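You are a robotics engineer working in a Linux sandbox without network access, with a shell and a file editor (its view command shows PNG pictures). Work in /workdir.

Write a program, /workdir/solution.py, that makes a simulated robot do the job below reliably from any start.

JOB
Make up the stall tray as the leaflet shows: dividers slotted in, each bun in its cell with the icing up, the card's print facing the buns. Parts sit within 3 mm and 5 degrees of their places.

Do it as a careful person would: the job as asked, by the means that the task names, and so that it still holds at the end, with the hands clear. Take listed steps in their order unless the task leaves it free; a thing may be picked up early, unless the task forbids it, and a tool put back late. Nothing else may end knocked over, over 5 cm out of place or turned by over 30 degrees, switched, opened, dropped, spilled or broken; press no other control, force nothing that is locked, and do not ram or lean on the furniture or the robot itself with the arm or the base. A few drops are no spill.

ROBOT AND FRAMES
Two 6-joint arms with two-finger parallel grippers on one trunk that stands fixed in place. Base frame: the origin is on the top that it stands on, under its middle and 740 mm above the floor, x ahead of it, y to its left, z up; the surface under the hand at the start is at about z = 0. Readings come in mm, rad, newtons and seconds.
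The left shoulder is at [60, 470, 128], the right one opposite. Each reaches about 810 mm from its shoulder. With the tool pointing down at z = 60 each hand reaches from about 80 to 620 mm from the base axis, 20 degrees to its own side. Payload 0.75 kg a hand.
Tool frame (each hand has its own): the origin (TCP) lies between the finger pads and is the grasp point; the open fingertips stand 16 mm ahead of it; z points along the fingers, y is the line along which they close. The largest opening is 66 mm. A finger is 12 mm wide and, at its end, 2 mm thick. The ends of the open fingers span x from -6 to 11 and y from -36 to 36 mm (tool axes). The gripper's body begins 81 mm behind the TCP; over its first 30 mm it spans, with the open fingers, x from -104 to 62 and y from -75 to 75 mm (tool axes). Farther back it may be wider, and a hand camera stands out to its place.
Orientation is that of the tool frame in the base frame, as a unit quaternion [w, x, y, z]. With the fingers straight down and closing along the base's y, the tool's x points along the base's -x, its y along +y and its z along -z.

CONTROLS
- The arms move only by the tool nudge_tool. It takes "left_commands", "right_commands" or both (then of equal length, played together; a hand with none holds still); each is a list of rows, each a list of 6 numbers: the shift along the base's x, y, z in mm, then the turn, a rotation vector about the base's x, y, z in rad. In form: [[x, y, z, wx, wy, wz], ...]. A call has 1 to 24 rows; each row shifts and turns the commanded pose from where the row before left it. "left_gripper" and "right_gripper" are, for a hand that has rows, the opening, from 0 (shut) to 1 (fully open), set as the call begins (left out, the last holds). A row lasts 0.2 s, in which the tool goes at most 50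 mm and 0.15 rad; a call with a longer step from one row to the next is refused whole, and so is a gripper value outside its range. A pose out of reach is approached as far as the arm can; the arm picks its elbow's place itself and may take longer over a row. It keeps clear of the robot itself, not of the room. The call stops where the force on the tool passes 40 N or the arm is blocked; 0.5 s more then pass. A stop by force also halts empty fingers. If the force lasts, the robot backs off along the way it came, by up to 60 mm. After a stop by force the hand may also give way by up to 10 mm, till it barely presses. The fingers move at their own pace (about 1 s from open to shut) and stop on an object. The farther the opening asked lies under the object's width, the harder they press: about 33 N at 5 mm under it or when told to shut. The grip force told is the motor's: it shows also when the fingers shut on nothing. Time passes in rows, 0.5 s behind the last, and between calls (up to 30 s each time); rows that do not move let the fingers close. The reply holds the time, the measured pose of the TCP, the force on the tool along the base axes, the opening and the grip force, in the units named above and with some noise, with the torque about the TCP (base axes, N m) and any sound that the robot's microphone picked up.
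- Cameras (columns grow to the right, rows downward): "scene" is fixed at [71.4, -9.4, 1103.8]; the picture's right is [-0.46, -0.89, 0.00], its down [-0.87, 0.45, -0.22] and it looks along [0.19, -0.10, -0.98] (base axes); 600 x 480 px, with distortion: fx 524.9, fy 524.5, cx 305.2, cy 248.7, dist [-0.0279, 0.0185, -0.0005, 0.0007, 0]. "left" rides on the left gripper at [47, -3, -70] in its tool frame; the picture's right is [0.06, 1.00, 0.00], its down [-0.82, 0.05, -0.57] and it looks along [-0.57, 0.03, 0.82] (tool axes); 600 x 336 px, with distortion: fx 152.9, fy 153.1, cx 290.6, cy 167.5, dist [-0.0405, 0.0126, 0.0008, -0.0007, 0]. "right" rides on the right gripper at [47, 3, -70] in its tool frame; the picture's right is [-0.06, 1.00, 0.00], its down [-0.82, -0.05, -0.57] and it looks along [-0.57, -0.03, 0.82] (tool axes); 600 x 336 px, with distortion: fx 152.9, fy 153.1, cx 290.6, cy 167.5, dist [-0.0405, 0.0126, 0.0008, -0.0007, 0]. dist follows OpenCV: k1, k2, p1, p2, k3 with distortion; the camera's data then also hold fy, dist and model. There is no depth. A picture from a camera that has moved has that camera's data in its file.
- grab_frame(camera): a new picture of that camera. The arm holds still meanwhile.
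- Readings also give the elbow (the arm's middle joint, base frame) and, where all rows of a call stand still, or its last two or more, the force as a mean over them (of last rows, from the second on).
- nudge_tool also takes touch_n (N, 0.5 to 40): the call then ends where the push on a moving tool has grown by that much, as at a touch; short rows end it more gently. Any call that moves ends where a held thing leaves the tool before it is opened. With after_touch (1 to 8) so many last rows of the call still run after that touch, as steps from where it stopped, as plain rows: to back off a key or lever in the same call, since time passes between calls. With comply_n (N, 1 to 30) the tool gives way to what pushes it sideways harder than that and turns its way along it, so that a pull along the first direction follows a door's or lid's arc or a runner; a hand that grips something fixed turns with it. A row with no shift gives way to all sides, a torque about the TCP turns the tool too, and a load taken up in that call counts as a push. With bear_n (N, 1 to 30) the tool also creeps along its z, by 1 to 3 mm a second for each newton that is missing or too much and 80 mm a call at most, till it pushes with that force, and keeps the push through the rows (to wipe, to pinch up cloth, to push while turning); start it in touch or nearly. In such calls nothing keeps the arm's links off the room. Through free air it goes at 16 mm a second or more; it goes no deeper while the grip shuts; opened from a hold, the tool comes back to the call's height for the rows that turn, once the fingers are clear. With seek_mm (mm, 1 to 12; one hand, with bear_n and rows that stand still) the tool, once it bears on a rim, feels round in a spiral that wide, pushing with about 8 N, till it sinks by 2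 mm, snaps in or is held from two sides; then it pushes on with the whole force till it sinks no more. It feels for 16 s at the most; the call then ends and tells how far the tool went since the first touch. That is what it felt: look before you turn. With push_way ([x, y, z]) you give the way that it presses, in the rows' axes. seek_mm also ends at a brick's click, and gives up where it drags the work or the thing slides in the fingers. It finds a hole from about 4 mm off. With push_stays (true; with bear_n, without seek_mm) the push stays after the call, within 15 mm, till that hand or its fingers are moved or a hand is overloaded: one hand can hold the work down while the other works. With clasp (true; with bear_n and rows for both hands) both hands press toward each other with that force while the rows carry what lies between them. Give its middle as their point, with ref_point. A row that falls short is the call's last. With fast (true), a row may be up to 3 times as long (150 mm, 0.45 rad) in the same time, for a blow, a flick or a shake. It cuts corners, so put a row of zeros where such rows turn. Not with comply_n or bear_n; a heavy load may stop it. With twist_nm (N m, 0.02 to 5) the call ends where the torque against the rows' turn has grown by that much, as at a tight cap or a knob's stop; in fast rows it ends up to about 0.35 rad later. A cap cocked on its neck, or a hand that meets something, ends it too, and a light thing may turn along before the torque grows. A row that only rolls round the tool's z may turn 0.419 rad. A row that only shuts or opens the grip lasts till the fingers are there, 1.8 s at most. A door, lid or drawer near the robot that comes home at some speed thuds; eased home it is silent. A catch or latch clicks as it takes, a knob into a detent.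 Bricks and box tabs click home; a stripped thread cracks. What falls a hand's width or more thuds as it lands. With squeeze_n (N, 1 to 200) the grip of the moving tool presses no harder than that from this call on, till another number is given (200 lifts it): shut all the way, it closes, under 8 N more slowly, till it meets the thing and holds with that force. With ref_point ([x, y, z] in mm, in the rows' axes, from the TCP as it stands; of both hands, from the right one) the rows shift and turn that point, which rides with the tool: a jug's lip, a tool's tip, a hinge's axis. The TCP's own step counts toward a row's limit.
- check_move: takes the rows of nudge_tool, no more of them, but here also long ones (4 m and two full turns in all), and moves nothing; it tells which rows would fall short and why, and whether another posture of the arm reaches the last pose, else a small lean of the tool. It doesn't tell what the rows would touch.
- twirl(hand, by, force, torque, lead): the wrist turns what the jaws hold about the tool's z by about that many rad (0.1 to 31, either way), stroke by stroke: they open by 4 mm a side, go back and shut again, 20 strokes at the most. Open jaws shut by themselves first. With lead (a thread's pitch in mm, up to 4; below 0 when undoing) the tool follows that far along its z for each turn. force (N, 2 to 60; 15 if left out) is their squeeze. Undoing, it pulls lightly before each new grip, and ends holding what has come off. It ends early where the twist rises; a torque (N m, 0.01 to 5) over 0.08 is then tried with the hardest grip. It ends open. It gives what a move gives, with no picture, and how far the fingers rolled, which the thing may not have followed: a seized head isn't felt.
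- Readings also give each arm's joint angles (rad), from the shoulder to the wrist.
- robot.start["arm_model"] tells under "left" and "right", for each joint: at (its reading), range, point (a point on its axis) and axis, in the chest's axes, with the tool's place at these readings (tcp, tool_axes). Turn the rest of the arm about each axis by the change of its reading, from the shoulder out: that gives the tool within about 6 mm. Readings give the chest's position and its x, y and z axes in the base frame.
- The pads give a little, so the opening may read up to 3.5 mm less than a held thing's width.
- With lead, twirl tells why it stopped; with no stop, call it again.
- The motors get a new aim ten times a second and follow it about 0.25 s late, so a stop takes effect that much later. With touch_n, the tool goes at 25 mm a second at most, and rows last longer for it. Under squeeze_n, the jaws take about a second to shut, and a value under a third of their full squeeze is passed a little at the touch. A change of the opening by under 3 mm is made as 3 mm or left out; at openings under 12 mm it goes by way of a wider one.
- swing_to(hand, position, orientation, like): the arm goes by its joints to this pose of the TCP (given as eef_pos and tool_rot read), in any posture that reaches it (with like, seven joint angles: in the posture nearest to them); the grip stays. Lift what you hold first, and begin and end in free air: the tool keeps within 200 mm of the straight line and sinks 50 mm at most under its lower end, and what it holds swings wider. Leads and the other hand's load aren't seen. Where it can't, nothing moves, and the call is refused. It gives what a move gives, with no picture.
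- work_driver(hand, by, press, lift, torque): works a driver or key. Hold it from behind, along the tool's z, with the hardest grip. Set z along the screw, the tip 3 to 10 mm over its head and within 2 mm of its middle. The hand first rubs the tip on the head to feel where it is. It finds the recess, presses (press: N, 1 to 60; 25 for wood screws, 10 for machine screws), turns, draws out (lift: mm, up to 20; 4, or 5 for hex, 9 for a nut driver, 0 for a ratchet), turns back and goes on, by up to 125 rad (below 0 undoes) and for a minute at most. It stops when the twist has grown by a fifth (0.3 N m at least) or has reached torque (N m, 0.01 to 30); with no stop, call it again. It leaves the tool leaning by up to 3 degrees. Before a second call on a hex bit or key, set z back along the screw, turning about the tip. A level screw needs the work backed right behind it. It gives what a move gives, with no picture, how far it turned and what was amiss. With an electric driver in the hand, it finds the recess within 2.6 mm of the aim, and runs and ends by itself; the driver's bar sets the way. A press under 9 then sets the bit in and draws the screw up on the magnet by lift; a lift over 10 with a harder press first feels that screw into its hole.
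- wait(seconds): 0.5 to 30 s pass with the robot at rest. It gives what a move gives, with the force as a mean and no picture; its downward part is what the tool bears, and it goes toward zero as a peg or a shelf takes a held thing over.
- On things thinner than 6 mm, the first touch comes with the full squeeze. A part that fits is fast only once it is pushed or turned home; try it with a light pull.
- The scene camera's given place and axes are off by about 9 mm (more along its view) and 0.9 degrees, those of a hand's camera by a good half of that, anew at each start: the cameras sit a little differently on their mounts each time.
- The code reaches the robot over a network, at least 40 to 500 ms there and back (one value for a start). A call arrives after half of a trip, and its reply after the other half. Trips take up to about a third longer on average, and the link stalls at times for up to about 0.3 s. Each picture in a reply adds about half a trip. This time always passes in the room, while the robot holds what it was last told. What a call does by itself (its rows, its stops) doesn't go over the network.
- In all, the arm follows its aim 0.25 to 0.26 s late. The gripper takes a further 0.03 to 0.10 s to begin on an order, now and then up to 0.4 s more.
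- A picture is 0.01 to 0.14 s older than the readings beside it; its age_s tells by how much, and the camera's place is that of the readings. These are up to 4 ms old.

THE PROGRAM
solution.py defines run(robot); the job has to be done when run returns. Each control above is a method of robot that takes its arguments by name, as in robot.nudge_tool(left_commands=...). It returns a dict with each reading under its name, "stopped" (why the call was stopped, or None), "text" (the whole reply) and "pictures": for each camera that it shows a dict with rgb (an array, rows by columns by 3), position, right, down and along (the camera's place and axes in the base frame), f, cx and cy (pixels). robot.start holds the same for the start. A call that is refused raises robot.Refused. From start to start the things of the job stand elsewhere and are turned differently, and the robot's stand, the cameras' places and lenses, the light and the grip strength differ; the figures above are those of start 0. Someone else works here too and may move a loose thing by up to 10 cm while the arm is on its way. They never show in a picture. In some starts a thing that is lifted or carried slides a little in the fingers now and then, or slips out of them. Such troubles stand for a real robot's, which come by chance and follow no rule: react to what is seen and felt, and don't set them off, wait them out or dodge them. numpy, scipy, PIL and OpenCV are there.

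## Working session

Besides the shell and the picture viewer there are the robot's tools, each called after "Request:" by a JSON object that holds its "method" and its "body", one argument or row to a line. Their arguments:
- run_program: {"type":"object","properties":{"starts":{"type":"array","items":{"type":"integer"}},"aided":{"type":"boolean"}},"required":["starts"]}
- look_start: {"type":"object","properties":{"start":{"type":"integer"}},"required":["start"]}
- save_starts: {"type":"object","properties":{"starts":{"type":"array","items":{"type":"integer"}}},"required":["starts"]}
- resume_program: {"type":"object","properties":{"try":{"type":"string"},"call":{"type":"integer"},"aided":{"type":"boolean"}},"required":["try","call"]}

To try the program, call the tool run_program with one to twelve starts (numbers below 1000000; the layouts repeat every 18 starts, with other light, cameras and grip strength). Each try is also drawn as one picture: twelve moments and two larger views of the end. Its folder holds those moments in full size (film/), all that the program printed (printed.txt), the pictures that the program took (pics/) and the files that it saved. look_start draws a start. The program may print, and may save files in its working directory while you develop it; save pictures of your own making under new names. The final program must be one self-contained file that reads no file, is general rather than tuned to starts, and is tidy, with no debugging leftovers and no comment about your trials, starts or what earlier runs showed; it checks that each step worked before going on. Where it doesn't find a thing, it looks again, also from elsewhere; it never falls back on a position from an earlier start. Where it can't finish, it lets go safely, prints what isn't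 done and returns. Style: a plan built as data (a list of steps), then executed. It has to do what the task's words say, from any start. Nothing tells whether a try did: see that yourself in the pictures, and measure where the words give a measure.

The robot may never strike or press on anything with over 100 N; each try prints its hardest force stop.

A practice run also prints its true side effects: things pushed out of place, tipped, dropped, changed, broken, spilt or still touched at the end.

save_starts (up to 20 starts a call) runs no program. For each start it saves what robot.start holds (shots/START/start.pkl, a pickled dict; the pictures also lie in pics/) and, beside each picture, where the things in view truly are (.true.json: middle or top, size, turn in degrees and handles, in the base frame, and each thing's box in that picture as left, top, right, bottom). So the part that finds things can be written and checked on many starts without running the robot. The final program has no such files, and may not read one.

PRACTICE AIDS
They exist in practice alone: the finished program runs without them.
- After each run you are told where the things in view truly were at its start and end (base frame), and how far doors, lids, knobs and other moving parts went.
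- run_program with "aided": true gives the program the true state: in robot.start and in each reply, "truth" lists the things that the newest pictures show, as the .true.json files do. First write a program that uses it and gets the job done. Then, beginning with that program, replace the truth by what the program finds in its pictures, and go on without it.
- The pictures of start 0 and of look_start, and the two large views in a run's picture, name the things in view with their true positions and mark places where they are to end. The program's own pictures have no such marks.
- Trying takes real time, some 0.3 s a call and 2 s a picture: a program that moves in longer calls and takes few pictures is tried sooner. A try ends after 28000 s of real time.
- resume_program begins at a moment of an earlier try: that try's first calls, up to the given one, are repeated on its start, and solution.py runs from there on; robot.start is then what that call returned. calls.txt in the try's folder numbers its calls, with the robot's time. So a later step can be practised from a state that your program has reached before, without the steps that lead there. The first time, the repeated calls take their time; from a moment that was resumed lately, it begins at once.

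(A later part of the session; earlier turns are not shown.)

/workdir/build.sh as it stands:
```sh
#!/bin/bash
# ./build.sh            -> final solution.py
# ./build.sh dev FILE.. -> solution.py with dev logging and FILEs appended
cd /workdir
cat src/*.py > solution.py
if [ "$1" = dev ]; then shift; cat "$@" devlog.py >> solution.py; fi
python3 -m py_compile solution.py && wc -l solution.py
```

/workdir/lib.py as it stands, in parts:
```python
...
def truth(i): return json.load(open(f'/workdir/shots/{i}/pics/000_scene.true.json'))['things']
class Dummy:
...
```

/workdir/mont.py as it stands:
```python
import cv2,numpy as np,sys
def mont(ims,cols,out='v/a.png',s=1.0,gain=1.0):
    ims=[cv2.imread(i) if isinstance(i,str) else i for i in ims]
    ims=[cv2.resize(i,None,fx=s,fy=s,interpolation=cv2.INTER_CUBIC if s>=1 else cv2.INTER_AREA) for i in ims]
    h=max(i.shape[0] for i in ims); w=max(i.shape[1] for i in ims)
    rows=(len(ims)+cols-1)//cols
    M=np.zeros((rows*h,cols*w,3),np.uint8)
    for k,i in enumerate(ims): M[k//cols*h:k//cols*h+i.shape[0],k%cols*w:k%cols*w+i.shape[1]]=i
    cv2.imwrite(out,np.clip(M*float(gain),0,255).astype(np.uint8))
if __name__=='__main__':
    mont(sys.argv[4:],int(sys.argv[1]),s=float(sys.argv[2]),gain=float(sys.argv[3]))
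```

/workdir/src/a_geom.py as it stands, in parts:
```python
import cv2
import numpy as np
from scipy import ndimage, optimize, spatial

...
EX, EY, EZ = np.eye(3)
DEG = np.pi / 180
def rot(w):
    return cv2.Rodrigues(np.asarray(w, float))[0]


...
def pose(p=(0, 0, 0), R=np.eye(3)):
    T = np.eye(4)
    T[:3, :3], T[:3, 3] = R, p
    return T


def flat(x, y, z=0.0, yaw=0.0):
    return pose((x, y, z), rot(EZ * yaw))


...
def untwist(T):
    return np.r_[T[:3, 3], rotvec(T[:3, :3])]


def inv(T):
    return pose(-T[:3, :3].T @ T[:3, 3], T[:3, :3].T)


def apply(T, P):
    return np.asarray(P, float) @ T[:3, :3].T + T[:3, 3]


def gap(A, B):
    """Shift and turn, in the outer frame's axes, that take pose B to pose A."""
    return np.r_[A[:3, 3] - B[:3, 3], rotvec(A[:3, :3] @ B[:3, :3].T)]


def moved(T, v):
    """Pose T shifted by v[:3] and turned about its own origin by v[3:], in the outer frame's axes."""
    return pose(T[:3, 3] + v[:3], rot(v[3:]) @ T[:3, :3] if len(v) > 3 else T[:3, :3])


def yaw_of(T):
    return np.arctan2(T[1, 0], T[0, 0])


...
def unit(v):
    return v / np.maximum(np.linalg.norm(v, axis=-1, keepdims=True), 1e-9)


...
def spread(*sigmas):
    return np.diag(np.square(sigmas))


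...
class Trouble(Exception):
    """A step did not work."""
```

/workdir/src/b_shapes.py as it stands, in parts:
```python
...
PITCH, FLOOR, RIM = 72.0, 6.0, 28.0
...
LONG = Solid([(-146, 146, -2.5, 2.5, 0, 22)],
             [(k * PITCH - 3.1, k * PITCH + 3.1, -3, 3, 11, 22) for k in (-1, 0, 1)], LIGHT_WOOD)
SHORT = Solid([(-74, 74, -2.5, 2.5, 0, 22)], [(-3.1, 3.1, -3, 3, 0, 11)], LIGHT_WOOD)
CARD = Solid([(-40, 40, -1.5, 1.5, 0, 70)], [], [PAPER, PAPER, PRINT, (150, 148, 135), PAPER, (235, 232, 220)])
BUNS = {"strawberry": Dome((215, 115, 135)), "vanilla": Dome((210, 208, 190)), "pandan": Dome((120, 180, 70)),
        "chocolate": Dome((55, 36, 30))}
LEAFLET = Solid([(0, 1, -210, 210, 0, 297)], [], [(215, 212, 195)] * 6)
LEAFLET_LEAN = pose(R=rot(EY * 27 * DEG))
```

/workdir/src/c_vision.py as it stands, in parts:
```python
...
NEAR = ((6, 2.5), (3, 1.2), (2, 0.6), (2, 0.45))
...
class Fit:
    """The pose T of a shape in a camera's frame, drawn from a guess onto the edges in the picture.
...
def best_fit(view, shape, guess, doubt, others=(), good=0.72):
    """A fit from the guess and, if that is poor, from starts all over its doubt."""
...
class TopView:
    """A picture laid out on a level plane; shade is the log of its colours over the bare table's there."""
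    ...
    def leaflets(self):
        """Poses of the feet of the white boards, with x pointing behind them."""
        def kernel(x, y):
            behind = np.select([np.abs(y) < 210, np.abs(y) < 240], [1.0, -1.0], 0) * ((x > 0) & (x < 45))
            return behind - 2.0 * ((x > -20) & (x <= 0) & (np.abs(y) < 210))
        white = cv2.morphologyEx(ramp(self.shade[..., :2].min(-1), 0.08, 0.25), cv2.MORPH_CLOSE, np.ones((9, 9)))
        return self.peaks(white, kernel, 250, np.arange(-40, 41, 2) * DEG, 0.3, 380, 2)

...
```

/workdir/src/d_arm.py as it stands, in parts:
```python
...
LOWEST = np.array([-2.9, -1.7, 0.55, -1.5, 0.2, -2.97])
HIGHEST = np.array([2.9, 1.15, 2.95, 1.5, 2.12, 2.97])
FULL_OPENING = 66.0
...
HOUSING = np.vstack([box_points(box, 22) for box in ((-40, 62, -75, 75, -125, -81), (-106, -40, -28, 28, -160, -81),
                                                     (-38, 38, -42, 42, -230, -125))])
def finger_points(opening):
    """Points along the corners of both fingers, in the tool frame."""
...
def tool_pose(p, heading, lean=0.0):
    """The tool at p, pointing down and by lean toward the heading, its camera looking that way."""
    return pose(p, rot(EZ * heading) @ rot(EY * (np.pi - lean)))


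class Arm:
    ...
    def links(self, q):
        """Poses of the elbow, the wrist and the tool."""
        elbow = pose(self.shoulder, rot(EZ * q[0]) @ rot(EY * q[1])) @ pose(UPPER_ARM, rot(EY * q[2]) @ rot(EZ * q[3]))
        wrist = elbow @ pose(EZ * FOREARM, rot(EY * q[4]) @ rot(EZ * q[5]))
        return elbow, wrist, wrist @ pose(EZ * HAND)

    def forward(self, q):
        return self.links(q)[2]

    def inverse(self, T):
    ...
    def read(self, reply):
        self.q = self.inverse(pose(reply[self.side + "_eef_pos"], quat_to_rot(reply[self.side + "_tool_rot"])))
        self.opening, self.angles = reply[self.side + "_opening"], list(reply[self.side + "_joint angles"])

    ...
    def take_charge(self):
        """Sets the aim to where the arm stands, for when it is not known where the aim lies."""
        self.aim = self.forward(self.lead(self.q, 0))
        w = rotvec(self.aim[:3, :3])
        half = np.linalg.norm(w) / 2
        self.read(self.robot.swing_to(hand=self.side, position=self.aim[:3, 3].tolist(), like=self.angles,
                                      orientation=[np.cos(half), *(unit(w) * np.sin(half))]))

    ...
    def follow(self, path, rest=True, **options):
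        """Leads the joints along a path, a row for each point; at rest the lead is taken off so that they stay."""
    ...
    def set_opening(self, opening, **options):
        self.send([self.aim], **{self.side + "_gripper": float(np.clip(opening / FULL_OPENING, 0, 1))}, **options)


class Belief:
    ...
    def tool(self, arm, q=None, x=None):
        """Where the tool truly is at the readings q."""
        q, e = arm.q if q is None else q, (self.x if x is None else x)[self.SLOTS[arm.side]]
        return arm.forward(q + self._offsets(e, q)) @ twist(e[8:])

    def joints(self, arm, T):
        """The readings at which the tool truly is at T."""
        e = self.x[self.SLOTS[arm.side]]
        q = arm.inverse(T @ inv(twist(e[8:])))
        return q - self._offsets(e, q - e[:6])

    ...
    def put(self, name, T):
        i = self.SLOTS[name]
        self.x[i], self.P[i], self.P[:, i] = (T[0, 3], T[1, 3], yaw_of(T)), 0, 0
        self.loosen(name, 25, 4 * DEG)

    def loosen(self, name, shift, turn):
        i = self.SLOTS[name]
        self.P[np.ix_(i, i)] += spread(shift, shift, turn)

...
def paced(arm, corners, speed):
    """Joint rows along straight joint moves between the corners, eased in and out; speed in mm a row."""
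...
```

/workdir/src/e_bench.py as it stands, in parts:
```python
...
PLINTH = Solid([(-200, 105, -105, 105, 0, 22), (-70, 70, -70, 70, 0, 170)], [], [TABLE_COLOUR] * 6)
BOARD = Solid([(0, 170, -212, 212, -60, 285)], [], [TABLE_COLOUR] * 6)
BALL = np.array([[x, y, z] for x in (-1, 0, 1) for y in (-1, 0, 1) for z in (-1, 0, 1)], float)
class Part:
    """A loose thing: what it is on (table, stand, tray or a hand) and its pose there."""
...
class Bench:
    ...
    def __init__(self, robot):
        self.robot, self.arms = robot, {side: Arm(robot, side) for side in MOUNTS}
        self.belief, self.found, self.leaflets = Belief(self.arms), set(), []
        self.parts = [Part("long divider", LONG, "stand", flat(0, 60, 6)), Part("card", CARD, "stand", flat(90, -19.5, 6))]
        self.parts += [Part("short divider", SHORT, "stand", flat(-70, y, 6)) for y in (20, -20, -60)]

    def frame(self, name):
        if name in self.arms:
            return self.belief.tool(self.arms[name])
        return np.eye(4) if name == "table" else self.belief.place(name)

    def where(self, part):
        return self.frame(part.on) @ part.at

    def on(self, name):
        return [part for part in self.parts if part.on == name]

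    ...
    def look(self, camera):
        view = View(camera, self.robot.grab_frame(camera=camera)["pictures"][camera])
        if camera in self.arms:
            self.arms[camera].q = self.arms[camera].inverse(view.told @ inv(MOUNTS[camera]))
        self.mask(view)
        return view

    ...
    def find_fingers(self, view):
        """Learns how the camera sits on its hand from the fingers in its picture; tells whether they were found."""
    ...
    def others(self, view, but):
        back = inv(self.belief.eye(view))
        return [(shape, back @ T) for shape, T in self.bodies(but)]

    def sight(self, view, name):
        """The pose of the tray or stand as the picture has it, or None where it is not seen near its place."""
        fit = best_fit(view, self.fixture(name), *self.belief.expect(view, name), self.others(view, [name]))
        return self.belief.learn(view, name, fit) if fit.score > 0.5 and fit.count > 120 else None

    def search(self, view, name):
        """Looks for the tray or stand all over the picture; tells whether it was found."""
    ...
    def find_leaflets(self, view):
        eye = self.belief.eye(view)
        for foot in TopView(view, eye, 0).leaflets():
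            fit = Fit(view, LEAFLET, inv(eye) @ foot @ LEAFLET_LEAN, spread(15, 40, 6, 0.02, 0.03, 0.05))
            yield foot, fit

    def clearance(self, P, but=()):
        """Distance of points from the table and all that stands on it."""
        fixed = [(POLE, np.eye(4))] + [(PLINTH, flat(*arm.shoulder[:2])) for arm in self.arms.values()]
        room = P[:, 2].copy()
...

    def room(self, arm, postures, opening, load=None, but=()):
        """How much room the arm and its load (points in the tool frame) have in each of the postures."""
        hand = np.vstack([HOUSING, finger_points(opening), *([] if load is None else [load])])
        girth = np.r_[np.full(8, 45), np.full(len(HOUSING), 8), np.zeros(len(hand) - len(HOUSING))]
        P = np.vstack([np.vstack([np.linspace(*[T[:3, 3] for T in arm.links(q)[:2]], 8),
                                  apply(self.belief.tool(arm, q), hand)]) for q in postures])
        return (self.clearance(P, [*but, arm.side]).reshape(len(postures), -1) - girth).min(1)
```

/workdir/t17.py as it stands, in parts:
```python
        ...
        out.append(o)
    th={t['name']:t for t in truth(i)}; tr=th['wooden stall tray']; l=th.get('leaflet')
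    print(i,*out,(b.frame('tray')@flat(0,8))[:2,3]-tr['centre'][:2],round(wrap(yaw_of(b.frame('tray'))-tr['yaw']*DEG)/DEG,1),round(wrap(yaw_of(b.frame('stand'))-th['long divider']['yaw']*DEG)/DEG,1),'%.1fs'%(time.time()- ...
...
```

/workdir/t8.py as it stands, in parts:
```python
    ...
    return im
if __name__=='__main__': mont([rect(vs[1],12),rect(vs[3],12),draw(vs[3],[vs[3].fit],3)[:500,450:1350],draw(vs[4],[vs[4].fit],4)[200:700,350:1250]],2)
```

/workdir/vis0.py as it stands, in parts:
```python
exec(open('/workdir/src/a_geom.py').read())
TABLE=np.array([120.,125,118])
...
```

View /workdir/v/a.png

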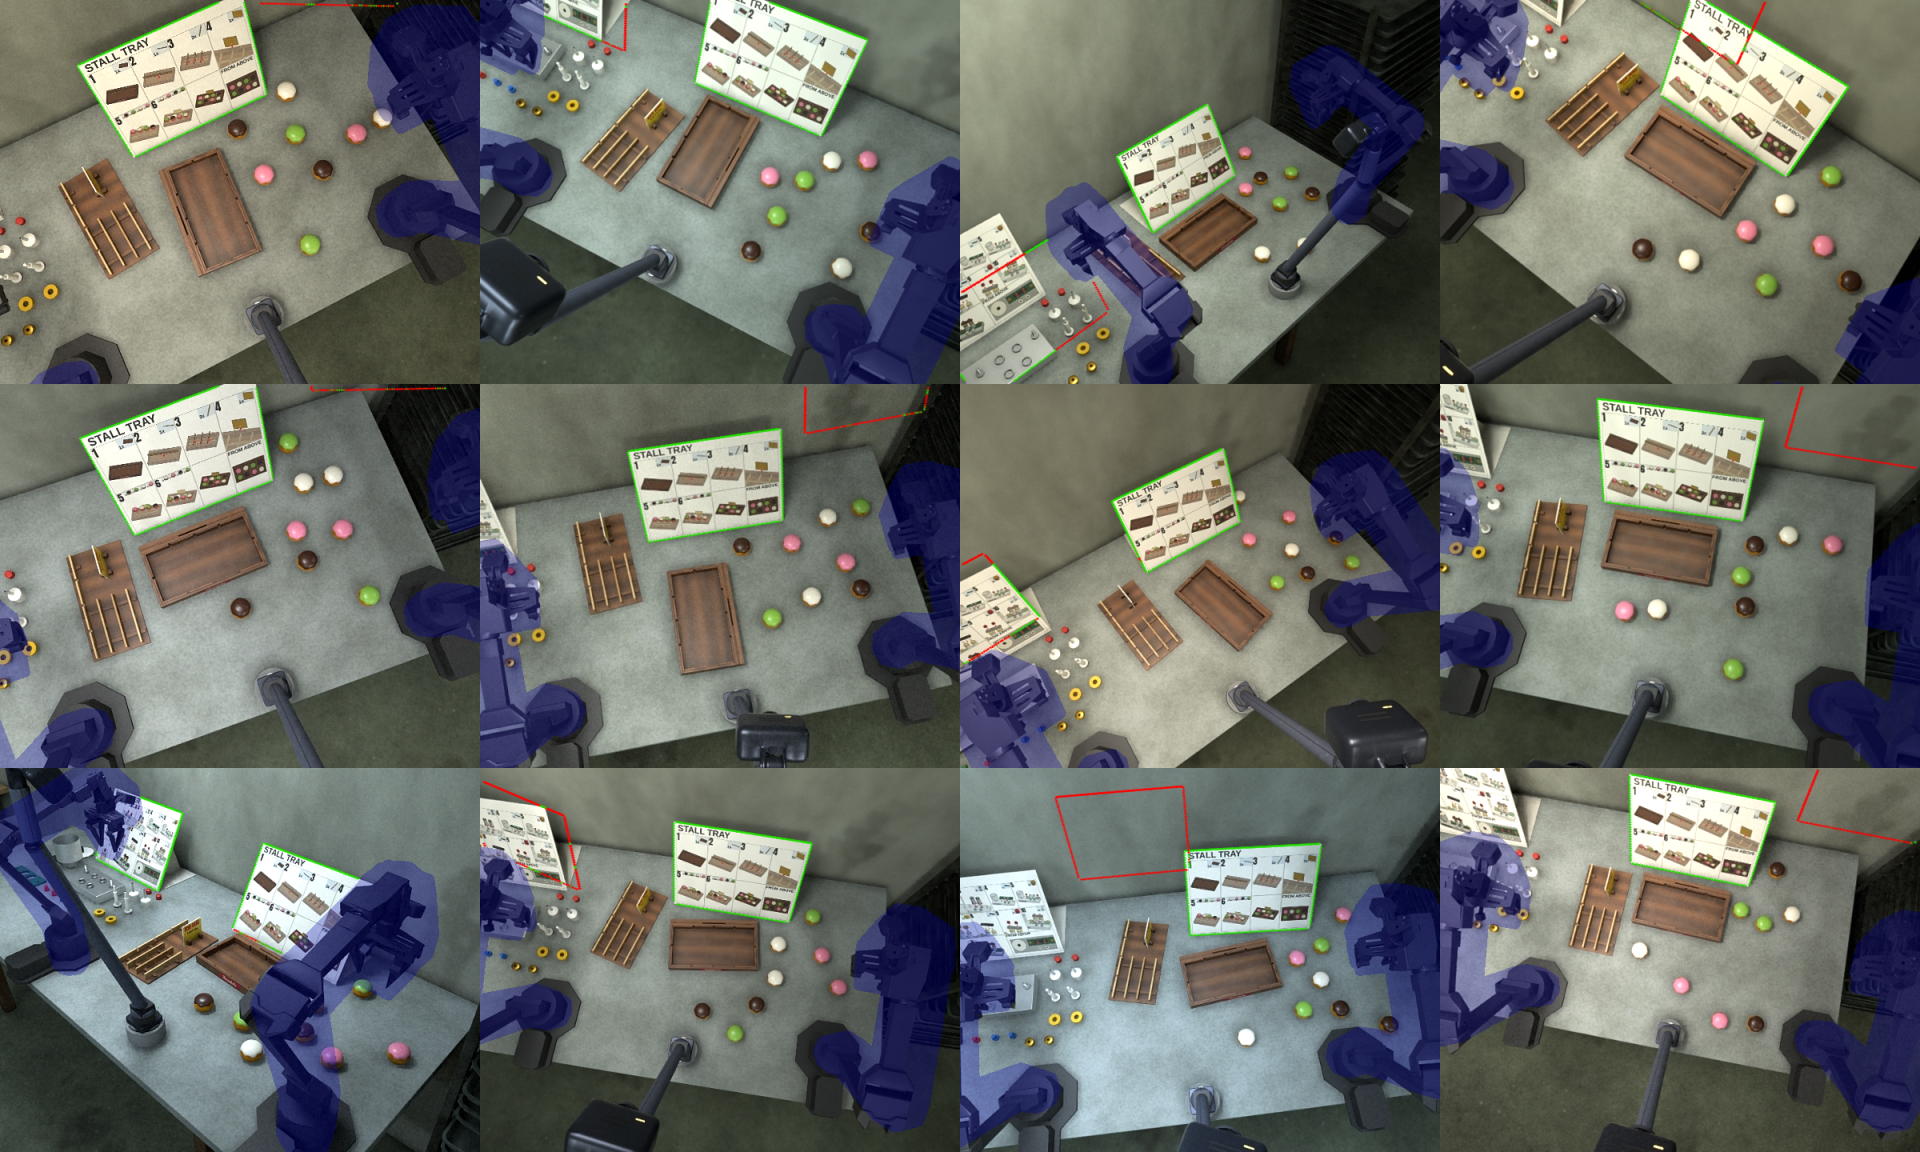

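```bash
cd /workdir && python3 - <<'E'
s=open('src/b_shapes.py').read()
s=s.replace('LEAFLET_LEAN = pose(R=rot(EY * 27 * DEG))','LEAFLET_LEAN = pose(8 * EZ, rot(EY * 30 * DEG))')
open('src/b_shapes.py','w').write(s)
s=open('src/a_geom.py').read().replace('from scipy import ndimage, optimize, spatial','from scipy import ndimage, spatial\nfrom scipy.sparse import csgraph'); open('src/a_geom.py','w').write(s)
s=open('src/e_bench.py').read()
s=s.replace('(0, 170, -212, 212, -60, 285)','(-4, 170, -214, 214, -12, 302)')
s=s.replace('''        for foot in TopView(view, eye, 0).leaflets():
            fit = Fit(view, LEAFLET, inv(eye) @ foot @ LEAFLET_LEAN, spread(15, 40, 6, 0.02, 0.03, 0.05))
            yield foot, fit
''','''        for foot in TopView(view, eye, 0).leaflets():
            guess = inv(eye) @ foot @ LEAFLET_LEAN
            fit = best_fit(view, LEAFLET, guess, spread(10, 25, 5, 0.005, 0.01, 0.03), self.others(view, []))
            if fit.score > 0.7 and fit.count > 120:
                T = eye @ fit.T
                self.leaflets = [old for old in self.leaflets if np.linalg.norm(gap(old, T)[:3]) > 250] + [T]
''')
i=s.index('    def room(self')
s=s[:i]+'''    def flesh(self, arm, q, opening, load):
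        """Points on the forearm, the hand and its load, and how far the arm reaches out around each."""
        hand = np.vstack([HOUSING, finger_points(opening), *load])
        forearm = np.linspace(*[T[:3, 3] for T in arm.links(q)[:2]], 8)
        girth = np.r_[np.full(8, 45), np.full(len(HOUSING), 8), np.zeros(len(hand) - len(HOUSING))]
        return np.vstack([forearm, apply(self.belief.tool(arm, q), hand)]), girth

    def room(self, arm, postures, opening, load=(), but=()):
        """How much room the arm and its load (sets of points in the tool frame) have in each of the postures."""
        points, girths = zip(*(self.flesh(arm, q, opening, load) for q in postures))
        room = self.clearance(np.vstack(points), [*but, *self.arms])
        return (room.reshape(len(postures), -1) - girths[0]).min(1)

    def apart(self, arm, postures, opening, other, other_q, other_opening, load=()):
        """How much room the arm has in each of the postures beside the other arm."""
        P, girth = self.flesh(other, other_q, other_opening, ())
        tree, room = spatial.cKDTree(P), []
        for q in postures:
            Q, own = self.flesh(arm, q, opening, load)
            distance, nearest = tree.query(Q, distance_upper_bound=130)
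            room.append((np.minimum(distance, 130) - own - np.r_[girth, 0][nearest]).min())
        return np.array(room)
'''
open('src/e_bench.py','w').write(s)
E
cat > src/f_motion.py <<'E'


# ---------------------------------------------------------------- getting about

BRISK, STEADY, GENTLE = 40.0, 14.0, 5.0
MARGIN = 20.0


def within(q, spare=0.0):
    return bool(np.all((q > LOWEST + spare) & (q < HIGHEST - spare)))


def raised(T, height):
    return moved(T, height * EZ)


class Mover(Bench):
    """Moves the hands about the bench, in true poses."""

    def other(self, arm):
        return next(other for other in self.arms.values() if other is not arm)

    def load(self, arm):
        return [apply(part.at, part.hull) for part in self.on(arm.side)]

    def strain(self, arm, T, opening, but=(), above=45.0):
        """How awkward it is to bring the tool down to T: infinite where it is out of reach or there is no room."""
        postures = [self.belief.joints(arm, raised(T, height)) for height in (0, above)]
        if not all(within(q, 0.04) for q in postures):
            return np.inf
        room, q = self.room(arm, postures, opening, (), but).min(), postures[1]
        if room < 0:
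            return np.inf
        return max(6 - room, 0) / 4 + 4 * max(0.9 - q[2], 0) + 4 * max(q[2] - 2.6, 0) + abs(q[3]) + 0.05 * abs(q[5])

    def route(self, arm, goal, opening):
        """The corners of a short way with room all along, out of a web of postures above and nearer the shoulder."""
        start, load, other = arm.q, self.load(arm), self.other(arm)

        def room(postures):
            return np.minimum(self.room(arm, postures, opening, load),
                              self.apart(arm, postures, opening, other, other.q, other.opening, load))

        def distance(a, b):
            return np.linalg.norm((a - b) * [400, 400, 400, 150, 200, 150], axis=-1)

        def clear(postures):
            need = np.min([slack + 0.2 * distance(postures, q) for q, slack in zip((start, goal), ends)], 0)
            return room(postures) > np.minimum(need, MARGIN) - 2

        def passable(a, b):
            return clear(np.linspace(a, b, int(distance(a, b) / 25) + 3)[1:-1]).all()

        ends, nodes = room([start, goal]), []
        if passable(start, goal):
            return np.array([start, goal])
        for swing, roll in np.ndindex(3, 3):
            T = arm.forward(start + (goal - start) * np.r_[[swing] * 5, roll] / 2)
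            outward = unit((T[:3, 3] - arm.shoulder) * [1, 1, 0])
            nodes += [arm.inverse(moved(T, lift * EZ - pull * outward))
                      for lift in (0, 25, 55, 100, 180) for pull in (0, 70, 160)]
        nodes = np.array([q for q in nodes if within(q)] + [start])
        nodes = np.vstack([start, goal, nodes[clear(nodes)]])
        cost, passed = distance(nodes[:, None], nodes[None]) + 30, set()
        cost[0, 1] = cost[1, 0] = 0
        for _ in range(250):
            before = csgraph.dijkstra(cost, indices=1, return_predecessors=True)[1]
            if before[0] < 0:
                break
            way = [0]
            while way[-1] != 1:
                way.append(before[way[-1]])
            for a, b in zip(way[:-1], way[1:]):
                if (a, b) not in passed and not passable(nodes[a], nodes[b]):
                    cost[a, b] = cost[b, a] = 0
                    break
                passed.add((a, b))
            else:
                return nodes[way]
        raise Trouble(f"the {arm.side} arm finds no free way")

    def travel(self, arm, T, opening=None):
        """Takes the tool to T round all that is known to stand about; an empty hand goes to the opening meanwhile."""
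        goal = self.belief.joints(arm, T)
        if not within(goal):
            raise Trouble(f"the {arm.side} arm does not reach there")
        options = {} if opening is None else {arm.side + "_gripper": opening / FULL_OPENING}
        arm.reach(paced(arm, self.route(arm, goal, max(arm.opening, opening or 0)), BRISK), **options)

    def line(self, arm, T, speed):
        """Joint rows that take the tool straight to T."""
        here = self.frame(arm.side)
        step = gap(T, here)
        shares = np.linspace(0, 1, int(np.linalg.norm(step[:3]) / 20) + 2)[1:]
        corners = np.array([arm.q, *(self.belief.joints(arm, moved(here, share * step)) for share in shares)])
        if not within(corners[-1], -0.06):
            raise Trouble(f"the {arm.side} arm does not reach there")
        return paced(arm, corners, speed)

    def glide(self, arm, T, speed=STEADY):
        arm.reach(self.line(arm, T, speed))

    def aside(self, arm, waist=0.0):
        """The pose in which an arm waits, folded and high; waist is its turn toward the middle."""
        heading = -waist * np.sign(arm.shoulder[1])
        return tool_pose(apply(flat(*arm.shoulder[:2], 0, heading), (190, 0, 290)), heading)

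    def park(self, arm):
        if np.linalg.norm(gap(self.frame(arm.side), self.aside(arm))[:3]) > 60:
            self.travel(arm, self.aside(arm))

    def withdraw(self):
        """From wherever the arms are: up, in toward the shoulders and round to the sides."""
        for arm in self.arms.values():
            arm.take_charge()
            here, parked = arm.forward(arm.q), arm.inverse(self.aside(arm))
            up = arm.inverse(raised(here, np.clip(290 - here[2, 3], 0, 70)))
            corners = [arm.q, up if within(up, -0.15) else arm.q, np.r_[arm.q[0], parked[1:5], arm.q[5]], parked]
            arm.reach(paced(arm, np.array(corners), BRISK))

    def overlook(self, arm, x, y, height=230.0):
        """A picture from a hand that stands high and back from a spot on the table and looks at it."""
        way = np.array([x, y, 0]) - arm.shoulder * [1, 1, 0]
        span = np.linalg.norm(way)
        for reach in np.arange(np.clip(span - 110, 190, 480), 180, -40):
            lean = np.clip(np.arctan2(span - reach + 50, height + 70) - 15 * DEG, -10 * DEG, 35 * DEG)
            T = tool_pose(arm.shoulder * [1, 1, 0] + reach * unit(way) + height * EZ, np.arctan2(way[1], way[0]), lean)
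            q = self.belief.joints(arm, T)
            if within(q) and self.room(arm, [q], FULL_OPENING, self.load(arm))[0] > MARGIN:
                self.travel(arm, T)
                break
        return self.look(arm.side)

    def survey(self):
        """Finds the tray, the stand and the leaflets, and learns how cameras and arms are off."""
        def note(view):
            for name in ("tray", "stand"):
                self.sight(view, name) if name in self.found else self.search(view, name)

        self.withdraw()
        scene = self.look("scene")
        note(scene)
        self.find_leaflets(scene)
        for arm in self.arms.values():
            side, fingers_found = np.sign(arm.shoulder[1]), False
            for x, y in ((340, 170), (260, 0), (400, 330), (380, -50)):
                view = self.overlook(arm, x, side * y)
                fingers_found = fingers_found or self.find_fingers(view)
                if fingers_found:
                    note(view)
                    if ("stand" if side > 0 else "tray") in self.found:
                        break
            if not fingers_found:
                raise Trouble(f"the {arm.side} camera does not show its fingers")
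            self.park(arm)
        if len(self.found) < 2:
            raise Trouble("the tray or the stand was not found")
        self.find_leaflets(scene)
E
cat > src/g_plates.py <<'E'


# ---------------------------------------------------------------- dividers and card

TIP = np.array([3.0, 0.0, 16.0])
PLATE_OPENING = 24.0
# How deep the fingertips go over the top edge; where along the plate they hold it to set it in, so that an end or a
# notch lies under the camera; and where else they may hold it to hand it over.
HOLDS = {LONG: (13, (-40, 40), (-95, 95)), SHORT: (13, (-30,), (-61, 30, 61)), CARD: (18, (-14,), (-29, 14, 29))}
GRIP_DOUBT = spread(1.5, 0.7, 1.5, 0.6 * DEG, 1.0 * DEG, 0.7 * DEG)
SLIDE_DOUBT = spread(1.0, 0.1, 0.5, 0.05 * DEG, 0.5 * DEG, 0.1 * DEG)


def plate_grips(shape):
    """Poses of the tool in a plate's frame, each with its cost and whether it serves to set the plate in."""
    depth, setting, passing = HOLDS[shape]
    for offset in setting + passing:
        for way in (1, -1):
            for lean in np.array([0, 10, -10, 20, -20, 30, -30, 40]) * DEG:
                G = tool_pose((way * offset, 0, shape.bounds[1, 2] - depth), np.arccos(way), lean) @ pose(-TIP)
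                yield 2 * abs(lean) + 0.4 * (offset in passing), G, offset in setting


class PlateHandler(Mover):
    """Takes dividers and the card from the stand and slots them into the tray."""

    def plan_plate(self, part, seats):
        """The hand and grip to take the plate, those to set it in, the seat, and where the hands meet if they must."""
        here, grips, takes, sets = self.where(part), list(plate_grips(part.shape)), [], []
        if part.on in self.arms:
            takes, grips = [(0.0, self.arms[part.on], len(grips))], grips + [(0.0, inv(part.at), True)]
        for arm in self.arms.values():
            for i, (cost, G, setting) in enumerate(grips):
                if part.on not in self.arms:
                    takes.append((cost + self.strain(arm, here @ G, PLATE_OPENING, [part]), arm, i))
                for seat in seats if setting else ():
                    sets.append((cost + self.strain(arm, self.frame("tray") @ seat @ G, 14, [part]), arm, i, seat))
        takes, sets = ([option for option in options if option[0] < np.inf] for options in (takes, sets))
        pairs = [(take[0] + put[0] + (0 if take[1] is put[1] else 3), take, put) for take in takes for put in sets
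                 if take[1] is not put[1] or take[2] == put[2]]
        tried = 0
        for _, (_, giver, i), (_, setter, j, seat) in sorted(pairs, key=lambda pair: pair[0]):
            first, second = grips[i][1], grips[j][1]
            if giver is setter:
                return giver, first, setter, second, seat, None
            if tried < 30 and self.hands_fit(first, second):
                tried, meeting = tried + 1, self.meeting(part, giver, first, setter, second)
                if meeting is not None:
                    return giver, first, setter, second, seat, meeting
        raise Trouble(f"no grip takes the {part.name} to its place")

    @staticmethod
    def hands_fit(first, second):
        tips = [finger_points(opening) for opening in (0, PLATE_OPENING, 1.5 * PLATE_OPENING)]
        a, b = (apply(G, np.vstack([HOUSING, *tips])) for G in (first, second))
        return spatial.cKDTree(a).query(b, distance_upper_bound=24)[0].min() > 24

    def meeting(self, part, giver, first, taker, second):
        """A pose of the plate, low over the table, at which both hands reach their grips with ease."""
        options = []
        for x, y, z in itertools.product((180, 250, 320), (-70, 0, 70), (60, 110)):
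            for yaw in np.arange(0, 360, 30) * DEG:
                T = flat(x, y, z, yaw)
                a, b = self.belief.joints(giver, T @ first), self.belief.joints(taker, T @ second)
                if within(a, 0.15) and within(b, 0.15):
                    options.append((abs(a[3]) + abs(b[3]) - min(a[2], b[2], 1.2) + z / 100, T, a, b))
        for _, T, a, b in sorted(options, key=lambda option: option[0])[:25]:
            if (self.room(giver, [a], PLATE_OPENING, [apply(inv(first), part.hull)], [part])[0] > MARGIN
                    and self.room(taker, [b], PLATE_OPENING, (), [part])[0] > MARGIN
                    and self.apart(giver, [a], 5, taker, b, PLATE_OPENING)[0] > 8):
                return T
        return None

    def spot_plate(self, view, part, near):
        """The pose of a plate that stands close to the pose near, or None where the picture does not show it there."""
        eye = self.belief.eye(view)
        fit = Fit(view, part.shape, inv(eye) @ near, spread(1.5, 1, 0.3, 0.3 * DEG, 0.1 * DEG, 0.6 * DEG),
                  self.others(view, [part]), NEAR)
        return eye @ fit.T if fit.score > 0.45 and fit.count > 25 else None

    def track(self, view, part):
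        """Brings the pose of a plate in the fingers up to date."""
        arm = self.arms[part.on]
        guess, doubt = inv(arm.mount) @ part.at, part.doubt + SLIDE_DOUBT
        fit = Fit(view, part.shape, guess, doubt, self.others(view, [part]), NEAR)
        if fit.score < 0.45:
            raise Trouble(f"the {part.name} is not seen in the fingers")
        part.at, part.doubt = arm.mount @ fit.T, np.linalg.inv(np.linalg.inv(doubt) + fit.info)

    def pinch(self, arm, part, T):
        """Shuts the fingers on the plate, which is at T."""
        arm.set_opening(0, squeeze_n=200)
        thickness = np.ptp(part.shape.bounds[:, 1])
        if arm.opening > thickness + 2.5:
            raise Trouble(f"the fingers did not shut on the {part.name}")
        at = inv(self.frame(arm.side)) @ T
        square = rot(np.cross(at[:3, 1], EY * np.sign(at[1, 1])))
        at = pose(TIP, square) @ pose(-TIP) @ at
        part.on, part.at, part.doubt = arm.side, moved(at, -EY * at[1, 3]), GRIP_DOUBT

    def take_plate(self, arm, part, G):
        self.park(self.other(arm))
        depth = HOLDS[part.shape][0]
        self.travel(arm, raised(self.where(part) @ G, depth + 45), PLATE_OPENING)
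        for height in (depth + 10, 0):
            view = self.look(arm.side)
            stand = self.sight(view, "stand")
            T = None if stand is None else self.spot_plate(view, part, stand @ part.at)
            if T is None:
                raise Trouble(f"the {part.name} is not where it was")
            self.glide(arm, raised(T @ G, height), STEADY if height else GENTLE)
        self.pinch(arm, part, T)
        self.glide(arm, raised(self.frame(arm.side), 35), GENTLE)
        self.track(self.look(arm.side), part)

    def misfit(self, arm, part, tray, seat):
        """Where the ends of the held plate's lower edge are against their places, in the seat's axes."""
        ends = np.outer(part.shape.bounds[:, 0], EX)
        return apply(inv(tray @ seat) @ self.where(part), ends) - ends

    def see_tray(self, arm, part):
        view = self.look(arm.side)
        self.track(view, part)
        tray = self.sight(view, "tray")
        if tray is None:
            raise Trouble("the tray is not where it was")
        return tray
E
sed -i 's/^import cv2/import itertools\n\nimport cv2/' src/a_geom.py
cat > t18.py <<'E'
from lib import *
def setup(i,cls):
    b=cls(Dummy(start(i))); th={t['name']:t for t in truth(i)}; tr=th['wooden stall tray']; l=th['long divider']
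    b.belief.put('tray',flat(*tr['centre'][:2],0,tr['yaw']*DEG)@flat(0,-8)); b.belief.put('stand',flat(*l['centre'][:2],0,l['yaw']*DEG)@flat(0,-60)); b.found={'tray','stand'}
    lf=th.get('leaflet'); foot={6:(556,-165),9:(500,-72),10:(523,-235)}.get(i) or (lf['centre'][0]-96,lf['centre'][1])
    b.leaflets=[flat(*foot)@LEAFLET_LEAN]
    b.parts+=[Part(t['name'].split()[0],BUNS[t['name'].split()[0]],'table',flat(*t['centre'])) for t in truth(i) if 'bun' in t['name'].split()]
    for a in b.arms.values(): a.q=a.inverse(b.aside(a))
    return b
def desc(G): return '%s%+d/%+d'%('+' if G[0,0]<0 else '-',apply(G,TIP)[0],round(np.degrees(np.arcsin(G[2,0]))*-1))
if __name__=='__main__':
  for i in range(18):
    b=setup(i,PlateHandler); o=[]; t=time.time()
    for part,seat in zip([b.parts[k] for k in(0,4,3,2,1)],[flat(0,0,6)]+[flat(x,0,6,np.pi/2) for x in(-72,0,72)]+[flat(0,83.5,10)]):
        try:
            g,G,s,H,seat,M=b.plan_plate(part,[seat] if part.shape is CARD else[seat,seat@flat(0,0,0,np.pi)])
            o.append(g.side[0]+desc(G)+('' if M is None else '>'+s.side[0]+desc(H)+'@%d,%d,%d,%d'%(*M[:3,3],yaw_of(M)/DEG)))
        except Trouble as e: o.append('NONE')
        part.on,part.at='tray',seat
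    print(i,'%.0fs'%(time.time()-t),'  '.join(o))
E
python3 t18.py
```

```text
0 1s l++40/+0  l+-30/+0  l+-30/+0  l+-30/+0  l+-14/+0
1 1s l++40/+0  l+-30/+0  l+-30/+0  l+-30/+0  l-+14/+20
2 1s l++40/+0  l+-30/+0  l+-30/+0  l+-30/+10  l+-14/+10
3 1s l++40/+0  l+-30/+0  l+-30/+0  l+-30/+10  l+-14/+20
4 1s l++40/+0  l+-30/+0  l+-30/+0  l+-30/+0  l+-14/+10
5 1s l++40/+0  l+-30/+0  l+-30/+0  l+-30/+0  l+-14/+0
6 1s l--95/+0>r++40/-10@250,70,60,-90  l-+30/+20  l-+30/+20  l+-30/+10  l--29/-30>r-+14/+40@320,0,60,-120
7 1s l++40/+0  l+-30/+0  l+-30/+0  l+-30/+10  l+-14/+20
8 1s l++40/+0  l+-30/+0  l+-30/+0  l+-30/+30  l+-14/+30
9 1s l++40/+0  l+-30/+0  l+-30/+10  l++60/-10>r+-30/+40@320,70,60,59  l+-14/+20
10 2s l+-40/+30  l--61/-20>r-+30/+30@320,0,60,-120  l--61/-30>r-+30/+20@180,-70,60,-90  l--61/-20>r-+30/+30@320,0,60,-120  l--29/-30>r-+14/+40@320,0,60,-120
11 1s l++40/+0  l+-30/+0  l+-30/+0  l-+30/+20  l+-14/+30
12 1s l++40/+0  l+-30/+0  l+-30/+0  l+-30/+0  l+-14/+10
13 1s l++40/+0  l-+30/+20  l+-30/+0  l+-30/+0  l+-14/+0
14 1s l++40/-10  l+-30/+0  l-+30/+20  l++60/-10>r+-30/+40@320,70,60,59  l+-14/+40
15 1s l++40/+0  l+-30/+0  l+-30/+0  l+-30/+0  l+-14/+0
16 1s l++40/+0  l+-30/+0  l+-30/+0  l+-30/+10  l+-14/+10
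17 1s l++40/+0  l+-30/+0  l+-30/+0  l-+30/+20  l+-14/+20
```

```bash
cd /workdir && cat > dev_ins.py <<'E'

def run(robot):
    b=PlateHandler(robot); b.survey()
    for part,seat in zip([b.parts[k] for k in(0,4,3,2,1)],[flat(0,0,6)]+[flat(x,0,6,np.pi/2) for x in(-72,0,72)]+[flat(0,83.5,10)]):
        arm,G,s,H,seat,M=b.plan_plate(part,[seat] if part.shape is CARD else[seat,seat@flat(0,0,0,np.pi)])
        b.take_plate(arm,part,G); rim=RIM-seat[2,3]
        print(part.name,'opening',arm.opening,'slip',untwist(inv(inv(G))@part.at)*[1,1,1,57,57,57])
        b.travel(arm,raised(b.frame('tray')@seat,rim+25)@inv(part.at))
        for k in range(5):
            tray=b.see_tray(arm,part); m=b.misfit(arm,part,tray,seat); print('   ',m[:,0].mean().round(2),m[:,1],m[:,2]-rim)
            if k and abs(m[:,1]).max()<.4 and abs(m[:,0]).max()<.4 or k==4: break
            b.glide(arm,raised(tray@seat,rim+5)@inv(part.at),GENTLE)
        arm.follow(b.line(arm,raised(tray@seat,-3)@inv(part.at),2.5))
        m=b.misfit(arm,part,tray,seat); print('  down',m[:,0].mean().round(2),m[:,1],m[:,2],robot.last[arm.side+'_wrist_force'])
        b.belief.loosen('tray',2,.01)
        tray=b.see_tray(arm,part); m=b.misfit(arm,part,tray,seat); print('  seen',m[:,0].mean().round(2),m[:,1],m[:,2])
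        if m[:,2].max()>4:
            for k in range(3):
                n=18; T0=tray@seat; rows=[]
                for t in range(n):
                    a=(1+.5*k)*min(1,(t+1)/4); rows.append(b.belief.joints(arm,T0@flat(a*np.sin(t*.9),a*np.sin(t*1.4),max(m[:,2].mean()-6-t,-4),a/part.shape.bounds[1,0]*np.sin(t*.55))@inv(part.at)))
                arm.follow(np.array(rows)); m=b.misfit(arm,part,tray,seat); print('  wig',m[:,0].mean().round(2),m[:,1],m[:,2])
                if m[:,2].mean()<3: break
            b.belief.loosen('tray',2,.01)
            tray=b.see_tray(arm,part); m=b.misfit(arm,part,tray,seat); print('  seen',m[:,0].mean().round(2),m[:,1],m[:,2])
        arm.set_opening(14); part.on,part.at='tray',seat
        b.glide(arm,raised(b.frame(arm.side),40)); v=b.look(arm.side); tray=b.sight(v,'tray'); T=b.spot_plate(v,part,tray@seat)
        print('  final',None if T is None else untwist(inv(tray@seat)@T)*[1,1,1,57,57,57])
    b.park(arm)
E
./build.sh dev dev_ins.py
```

```text
1185 solution.py
```

Request:
{"method": "run_program", "body": {
  "starts": [4,0]
}}

```text
start 4: the program crashed; ended at 222 s after 123 calls; force stops 0; side effects: bt card is still touched; picture: runs/009_start4/film.png
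truly, at the start (base frame, mm): wooden stall tray middle [387.0, 62.0, 14.0], turned -87.0 degrees; long divider middle [362.0, 403.0, 17.0], turned 0.0 degrees; short divider middle [292.0, 363.0, 17.0], turned 0.0 degrees; short divider middle [292.0, 323.0, 17.0], turned 0.0 degrees; short divider middle [292.0, 283.0, 17.0], turned 0.0 degrees; stall card middle [452.0, 324.0, 41.0], turned 0.0 degrees; strawberry bun middle [332.0, -322.0, 19.0], turned -174.0 degrees; vanilla bun middle [490.0, -357.0, 19.0], turned -100.0 degrees; pandan bun middle [628.0, -274.0, 19.0], turned -59.0 degrees; chocolate bun middle [282.0, -200.0, 19.0], turned -95.0 degrees; pandan bun middle [139.0, -319.0, 19.0], turned -53.0 degrees; chocolate bun middle [219.0, 12.0, 19.0], turned 121.0 degrees; strawberry bun middle [370.0, -202.0, 19.0], turned 178.0 degrees; vanilla bun middle [496.0, -270.0, 19.0], turned 99.0 degrees; divider stand middle [362.0, 343.0, 12.0], turned -90.0 degrees; leaflet middle [620.0, 21.0, 133.0], turned -86.0 degrees
truly, at the end (base frame, mm): wooden stall tray middle [393.0, 41.0, 14.0], turned -88.0 degrees; long divider middle [385.0, 41.0, 17.0], turned 92.0 degrees; short divider middle [388.0, -31.0, 17.0], turned 2.0 degrees; short divider middle [385.0, 40.0, 17.0], turned 2.0 degrees; short divider middle [383.0, 112.0, 17.0], turned 2.0 degrees; stall card middle [468.0, 49.0, 51.0], turned -87.0 degrees; strawberry bun middle [332.0, -322.0, 19.0], turned -174.0 degrees; vanilla bun middle [490.0, -357.0, 19.0], turned -100.0 degrees; pandan bun middle [628.0, -274.0, 19.0], turned -59.0 degrees; chocolate bun middle [282.0, -200.0, 19.0], turned -95.0 degrees; pandan bun middle [139.0, -319.0, 19.0], turned -53.0 degrees; chocolate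 bun middle [219.0, 12.0, 19.0], turned 121.0 degrees; strawberry bun middle [370.0, -202.0, 19.0], turned 178.0 degrees; vanilla bun middle [496.0, -270.0, 19.0], turned 99.0 degrees; leaflet middle [620.0, 21.0, 133.0], turned -86.0 degrees; divider stand middle [362.0, 342.0, 12.0], turned -90.0 degrees
85]
    -0.44 [0.13 1.52] [3.75 3.21]
  down -0.2 [-1.09  0.51] [3.93 2.26] [-1.6, 2.1, 2.7]
  seen -0.95 [-0.17  0.07] [5.   0.97]
  wig -1.84 [-1.26 -1.05] [3.91 1.47]
  seen -1.88 [-0.17 -0.43] [5.39 0.8 ]
  final [-0.79 -0.11  0.09 -0.21 -0.01 -0.03]
short divider opening 4.2 slip [ 0.4  -0.27  1.41 -0.91  0.17 -0.25]
    -1.45 [-1.27 -1.84] [26.65 26.33]
    -0.88 [0.5  1.27] [6.51 5.12]
    -0.89 [-0.26 -0.23] [3.2  3.62]
    -1.42 [-0.33 -0.18] [3.93 5.35]
    -0.55 [ 0.12 -0.09] [5.65 3.91]
  down 0.3 [-0.74 -0.5 ] [2.07 2.59] [2.4, -1.2, 2.7]
  seen 0.72 [-0.71 -0.48] [2.38 0.61]
  final [ 1.1  -0.47  0.02  0.02  0.   -0.14]
short divider opening 4.2 slip [-0.46  0.11  0.59 -0.94 -0.15  0.22]
    0.46 [-1.05 -1.02] [25.56 24.2 ]
    -0.81 [-0.53 -0.53] [5.16 5.06]
    -0.83 [0.73 0.46] [4.11 3.76]
    -0.72 [0.44 0.09] [3.68 3.08]
    -0.88 [ 0.14 -0.15] [3.5 3.9]
  down 0.02 [0.1 0.4] [2.48 3.18] [-4.4, 6.1, -0.1]
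  seen 0.58 [-0.62  0.02] [3.55 2.58]
  final [ 1.29 -0.28  0.01 -0.07  0.   -0.16]
short divider opening 4.2 slip [-0.51 -0.42 -0.9  -1.17 -0.47 -0.04]
    -1.99 [1.08 1.26] [26.81 26.36]
    -1.61 [0.72 0.72] [-0.57 -0.8 ]
    -1.9 [0.9  0.91] [ 0.9  -0.06]
    -0.89 [0.77 0.59] [ 0.21 -0.09]
    -0.79 [-0.33  0.08] [7.23 5.16]
  down -0.25 [ 0.07 -0.23] [2.3  2.38] [-10.7, 17.4, -1.4]
  seen 0.46 [-0.63 -0.16] [1.73 0.74]
  final [ 0.8   0.49  0.02 -0.02  0.   -0.01]
card opening 2.0 slip [ 0.96 -0.27  1.41 -0.01 -0.61 -0.33]
    -1.46 [-1.73 -1.19] [26.18 26.06]
    -0.26 [-1.77 -1.79] [5.85 6.12]
    -0.29 [0.17 0.19] [6.26 6.3 ]
  down 0.83 [2.84 3.18] [2.67 3.86] [0.4, -0.1, 2.1]
  seen -10.76 [-0.21  1.42] [2.15 4.05]
  wig -0.6 [1.96 2.73] [1.31 2.17]
calls 123 robot time 222.2 real 270 cpu 25
Traceback (most recent call last):
  File "solution.py", line 1184, in run
    try: _run(REC)
         ~~~~^^^^^
  File "solution.py", line 1153, in run
    tray=b.see_tray(arm,part); m=b.misfit(arm,part,tray,seat); print('  seen',m[:,0].mean().round(2),m[:,1],m[:,2])
  File "solution.py", line 1124, in see_tray
    self.track(view, part)
    ~~~~~~~~~~^^^^^^^^^^^^
  File "solution.py", line 1088, in track
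    raise Trouble(f"the {part.name} is not seen in the fingers")
<run_path>.Trouble: the card is not seen in the fingers

start 0: the program ran to its end; ended at 256 s after 132 calls; force stops 0; side effects: none; picture: runs/009_start0/film.png
truly, at the start (base frame, mm): wooden stall tray middle [308.0, 5.0, 14.0], turned -4.0 degrees; long divider middle [413.0, 321.0, 17.0], turned 6.0 degrees; short divider middle [347.0, 274.0, 17.0], turned 6.0 degrees; short divider middle [351.0, 234.0, 17.0], turned 6.0 degrees; short divider middle [355.0, 194.0, 17.0], turned 6.0 degrees; stall card middle [510.0, 250.0, 41.0], turned 6.0 degrees; strawberry bun middle [320.0, -454.0, 19.0], turned -5.0 degrees; vanilla bun middle [328.0, -542.0, 19.0], turned 99.0 degrees; pandan bun middle [106.0, -192.0, 19.0], turned -151.0 degrees; chocolate bun middle [482.0, -165.0, 19.0], turned -102.0 degrees; pandan bun middle [395.0, -303.0, 19.0], turned -165.0 degrees; chocolate bun middle [270.0, -321.0, 19.0], turned 11.0 degrees; strawberry bun middle [331.0, -171.0, 19.0], turned -109.0 degrees; vanilla bun middle [521.0, -341.0, 19.0], turned -104.0 degrees; divider stand middle [419.0, 261.0, 12.0], turned -84.0 degrees; leaflet middle [639.0, -80.0, 133.0], turned -90.0 degrees
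truly, at the end (base frame, mm): wooden stall tray middle [308.0, 6.0, 14.0], turned -4.0 degrees; long divider middle [307.0, -2.0, 17.0], turned 176.0 degrees; short divider middle [379.0, -6.0, 17.0], turned -94.0 degrees; short divider middle [308.0, -2.0, 17.0], turned -94.0 degrees; short divider middle [236.0, 3.0, 17.0], turned -94.0 degrees; stall card middle [314.0, 81.0, 41.0], turned -4.0 degrees; strawberry bun middle [320.0, -454.0, 19.0], turned -5.0 degrees; vanilla bun middle [328.0, -542.0, 19.0], turned 99.0 degrees; pandan bun middle [106.0, -192.0, 19.0], turned -151.0 degrees; chocolate bun middle [482.0, -165.0, 19.0], turned -102.0 degrees; pandan bun middle [395.0, -303.0, 19.0], turned -165.0 degrees; chocolate bun middle [270.0, -321.0, 19.0], turned 11.0 degrees; strawberry bun middle [331.0, -171.0, 19.0], turned -109.0 degrees; vanilla bun middle [521.0, -341.0, 19.0], turned -104.0 degrees; rod guide middle [300.0, 470.0, 8.0], turned -90.0 degrees; thumb nut middle [235.0, 555.0, 11.0], turned -90.0 degrees
long divider opening 4.2 slip [-1.62  0.06 -1.24  0.03 -0.96 -0.07]
    -4.51 [-0.87  0.63] [22.02 22.54]
    0.83 [ 1.38 -0.4 ] [1.46 2.33]
    -0.19 [-0.11 -0.9 ] [0.11 0.44]
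    0.79 [-1.9 -2.9] [3.29 4.36]
    -0.08 [-0.11 -1.01] [5.81 6.02]
  down -0.6 [4.05 2.26] [7.32 5.21] [0.2, -2.7, 5.2]
  seen -1.31 [4.18 0.29] [9.13 5.26]
  wig -1.09 [2.44 2.05] [6.61 3.38]
  wig -0.69 [0.39 0.97] [ 0.2  -1.74]
  seen 0.16 [0.85 0.05] [-2.61  0.65]
  final [ 0.43  0.29 -0.19 -0.05  0.03 -0.11]
short divider opening 4.2 slip [ 0.09 -0.04 -1.64  0.01 -0.65 -0.07]
    -0.1 [-1.25 -0.29] [24.6  24.96]
    -1.13 [0.54 0.79] [3.38 4.21]
    -1.99 [-0.15  0.21] [4.47 3.57]
    0.29 [-0.94 -0.6 ] [4.27 4.84]
    0.11 [0.29 0.44] [3.64 3.88]
  down 0.93 [ 0.25 -0.32] [-1.82 -1.63] [0.0, -1.4, -0.3]
  seen 0.38 [ 0.3  -0.01] [-1.76 -0.96]
  final [ 0.33  0.54 -0.02 -0.02  0.   -0.06]
short divider opening 4.2 slip [-0.53 -0.02 -0.15  0.01 -0.96 -0.07]
    1.08 [0.56 0.06] [25.67 25.89]
    -0.26 [1.15 1.41] [4.99 5.89]
    -0.97 [0.44 0.73] [4.22 4.65]
    -0.83 [0.24 0.35] [4.31 4.57]
    0.09 [-1.09 -0.87] [5.47 6.04]
  down 0.96 [-0.45 -0.49] [-0.71  0.24] [1.0, -1.7, 2.7]
  seen 1.08 [0.58 0.17] [-0.53  0.11]
  final [ 0.78  0.33 -0.01 -0.01 -0.   -0.13]
short divider opening 4.2 slip [-0.32 -0.01 -0.24  0.   -0.51  0.03]
    0.86 [1.08 1.2 ] [26.57 28.06]
    -2.11 [-1.26 -1.31] [7.3  7.03]
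    -0.46 [-0.81 -0.82] [3.74 4.15]
    -1.74 [-1.3  -1.32] [4.08 3.55]
    -0.35 [-0.58 -0.59] [4.03 4.06]
  down -0.48 [-1.25 -1.58] [-1.55 -1.69] [3.8, -5.5, 4.4]
  seen 0.73 [-0.3  -0.67] [-1.71 -0.88]
  final [ 0.02 -0.43 -0.06  0.01  0.01 -0.01]
card opening 1.8 slip [-0.99 -0.04  2.15 -0.06 -0.41  0.03]
    -2.58 [1.29 1.71] [22.2  21.63]
    0.58 [-1.18 -1.55] [7.04 7.27]
    -0.41 [0.95 0.62] [3.38 3.38]
    0.66 [-1.23 -1.08] [6.71 6.91]
    -0.4 [-0.35 -0.39] [5.46 5.33]
  down -0.06 [-0.39 -0.48] [-1.46 -1.47] [-0.6, 1.1, -1.9]
  seen 0.4 [0.07 0.33] [-1.84 -1.85]
  final [-1.01 -0.67 -0.02  0.33 -0.   -0.13]
calls 132 robot time 255.9 real 292 cpu 25
```

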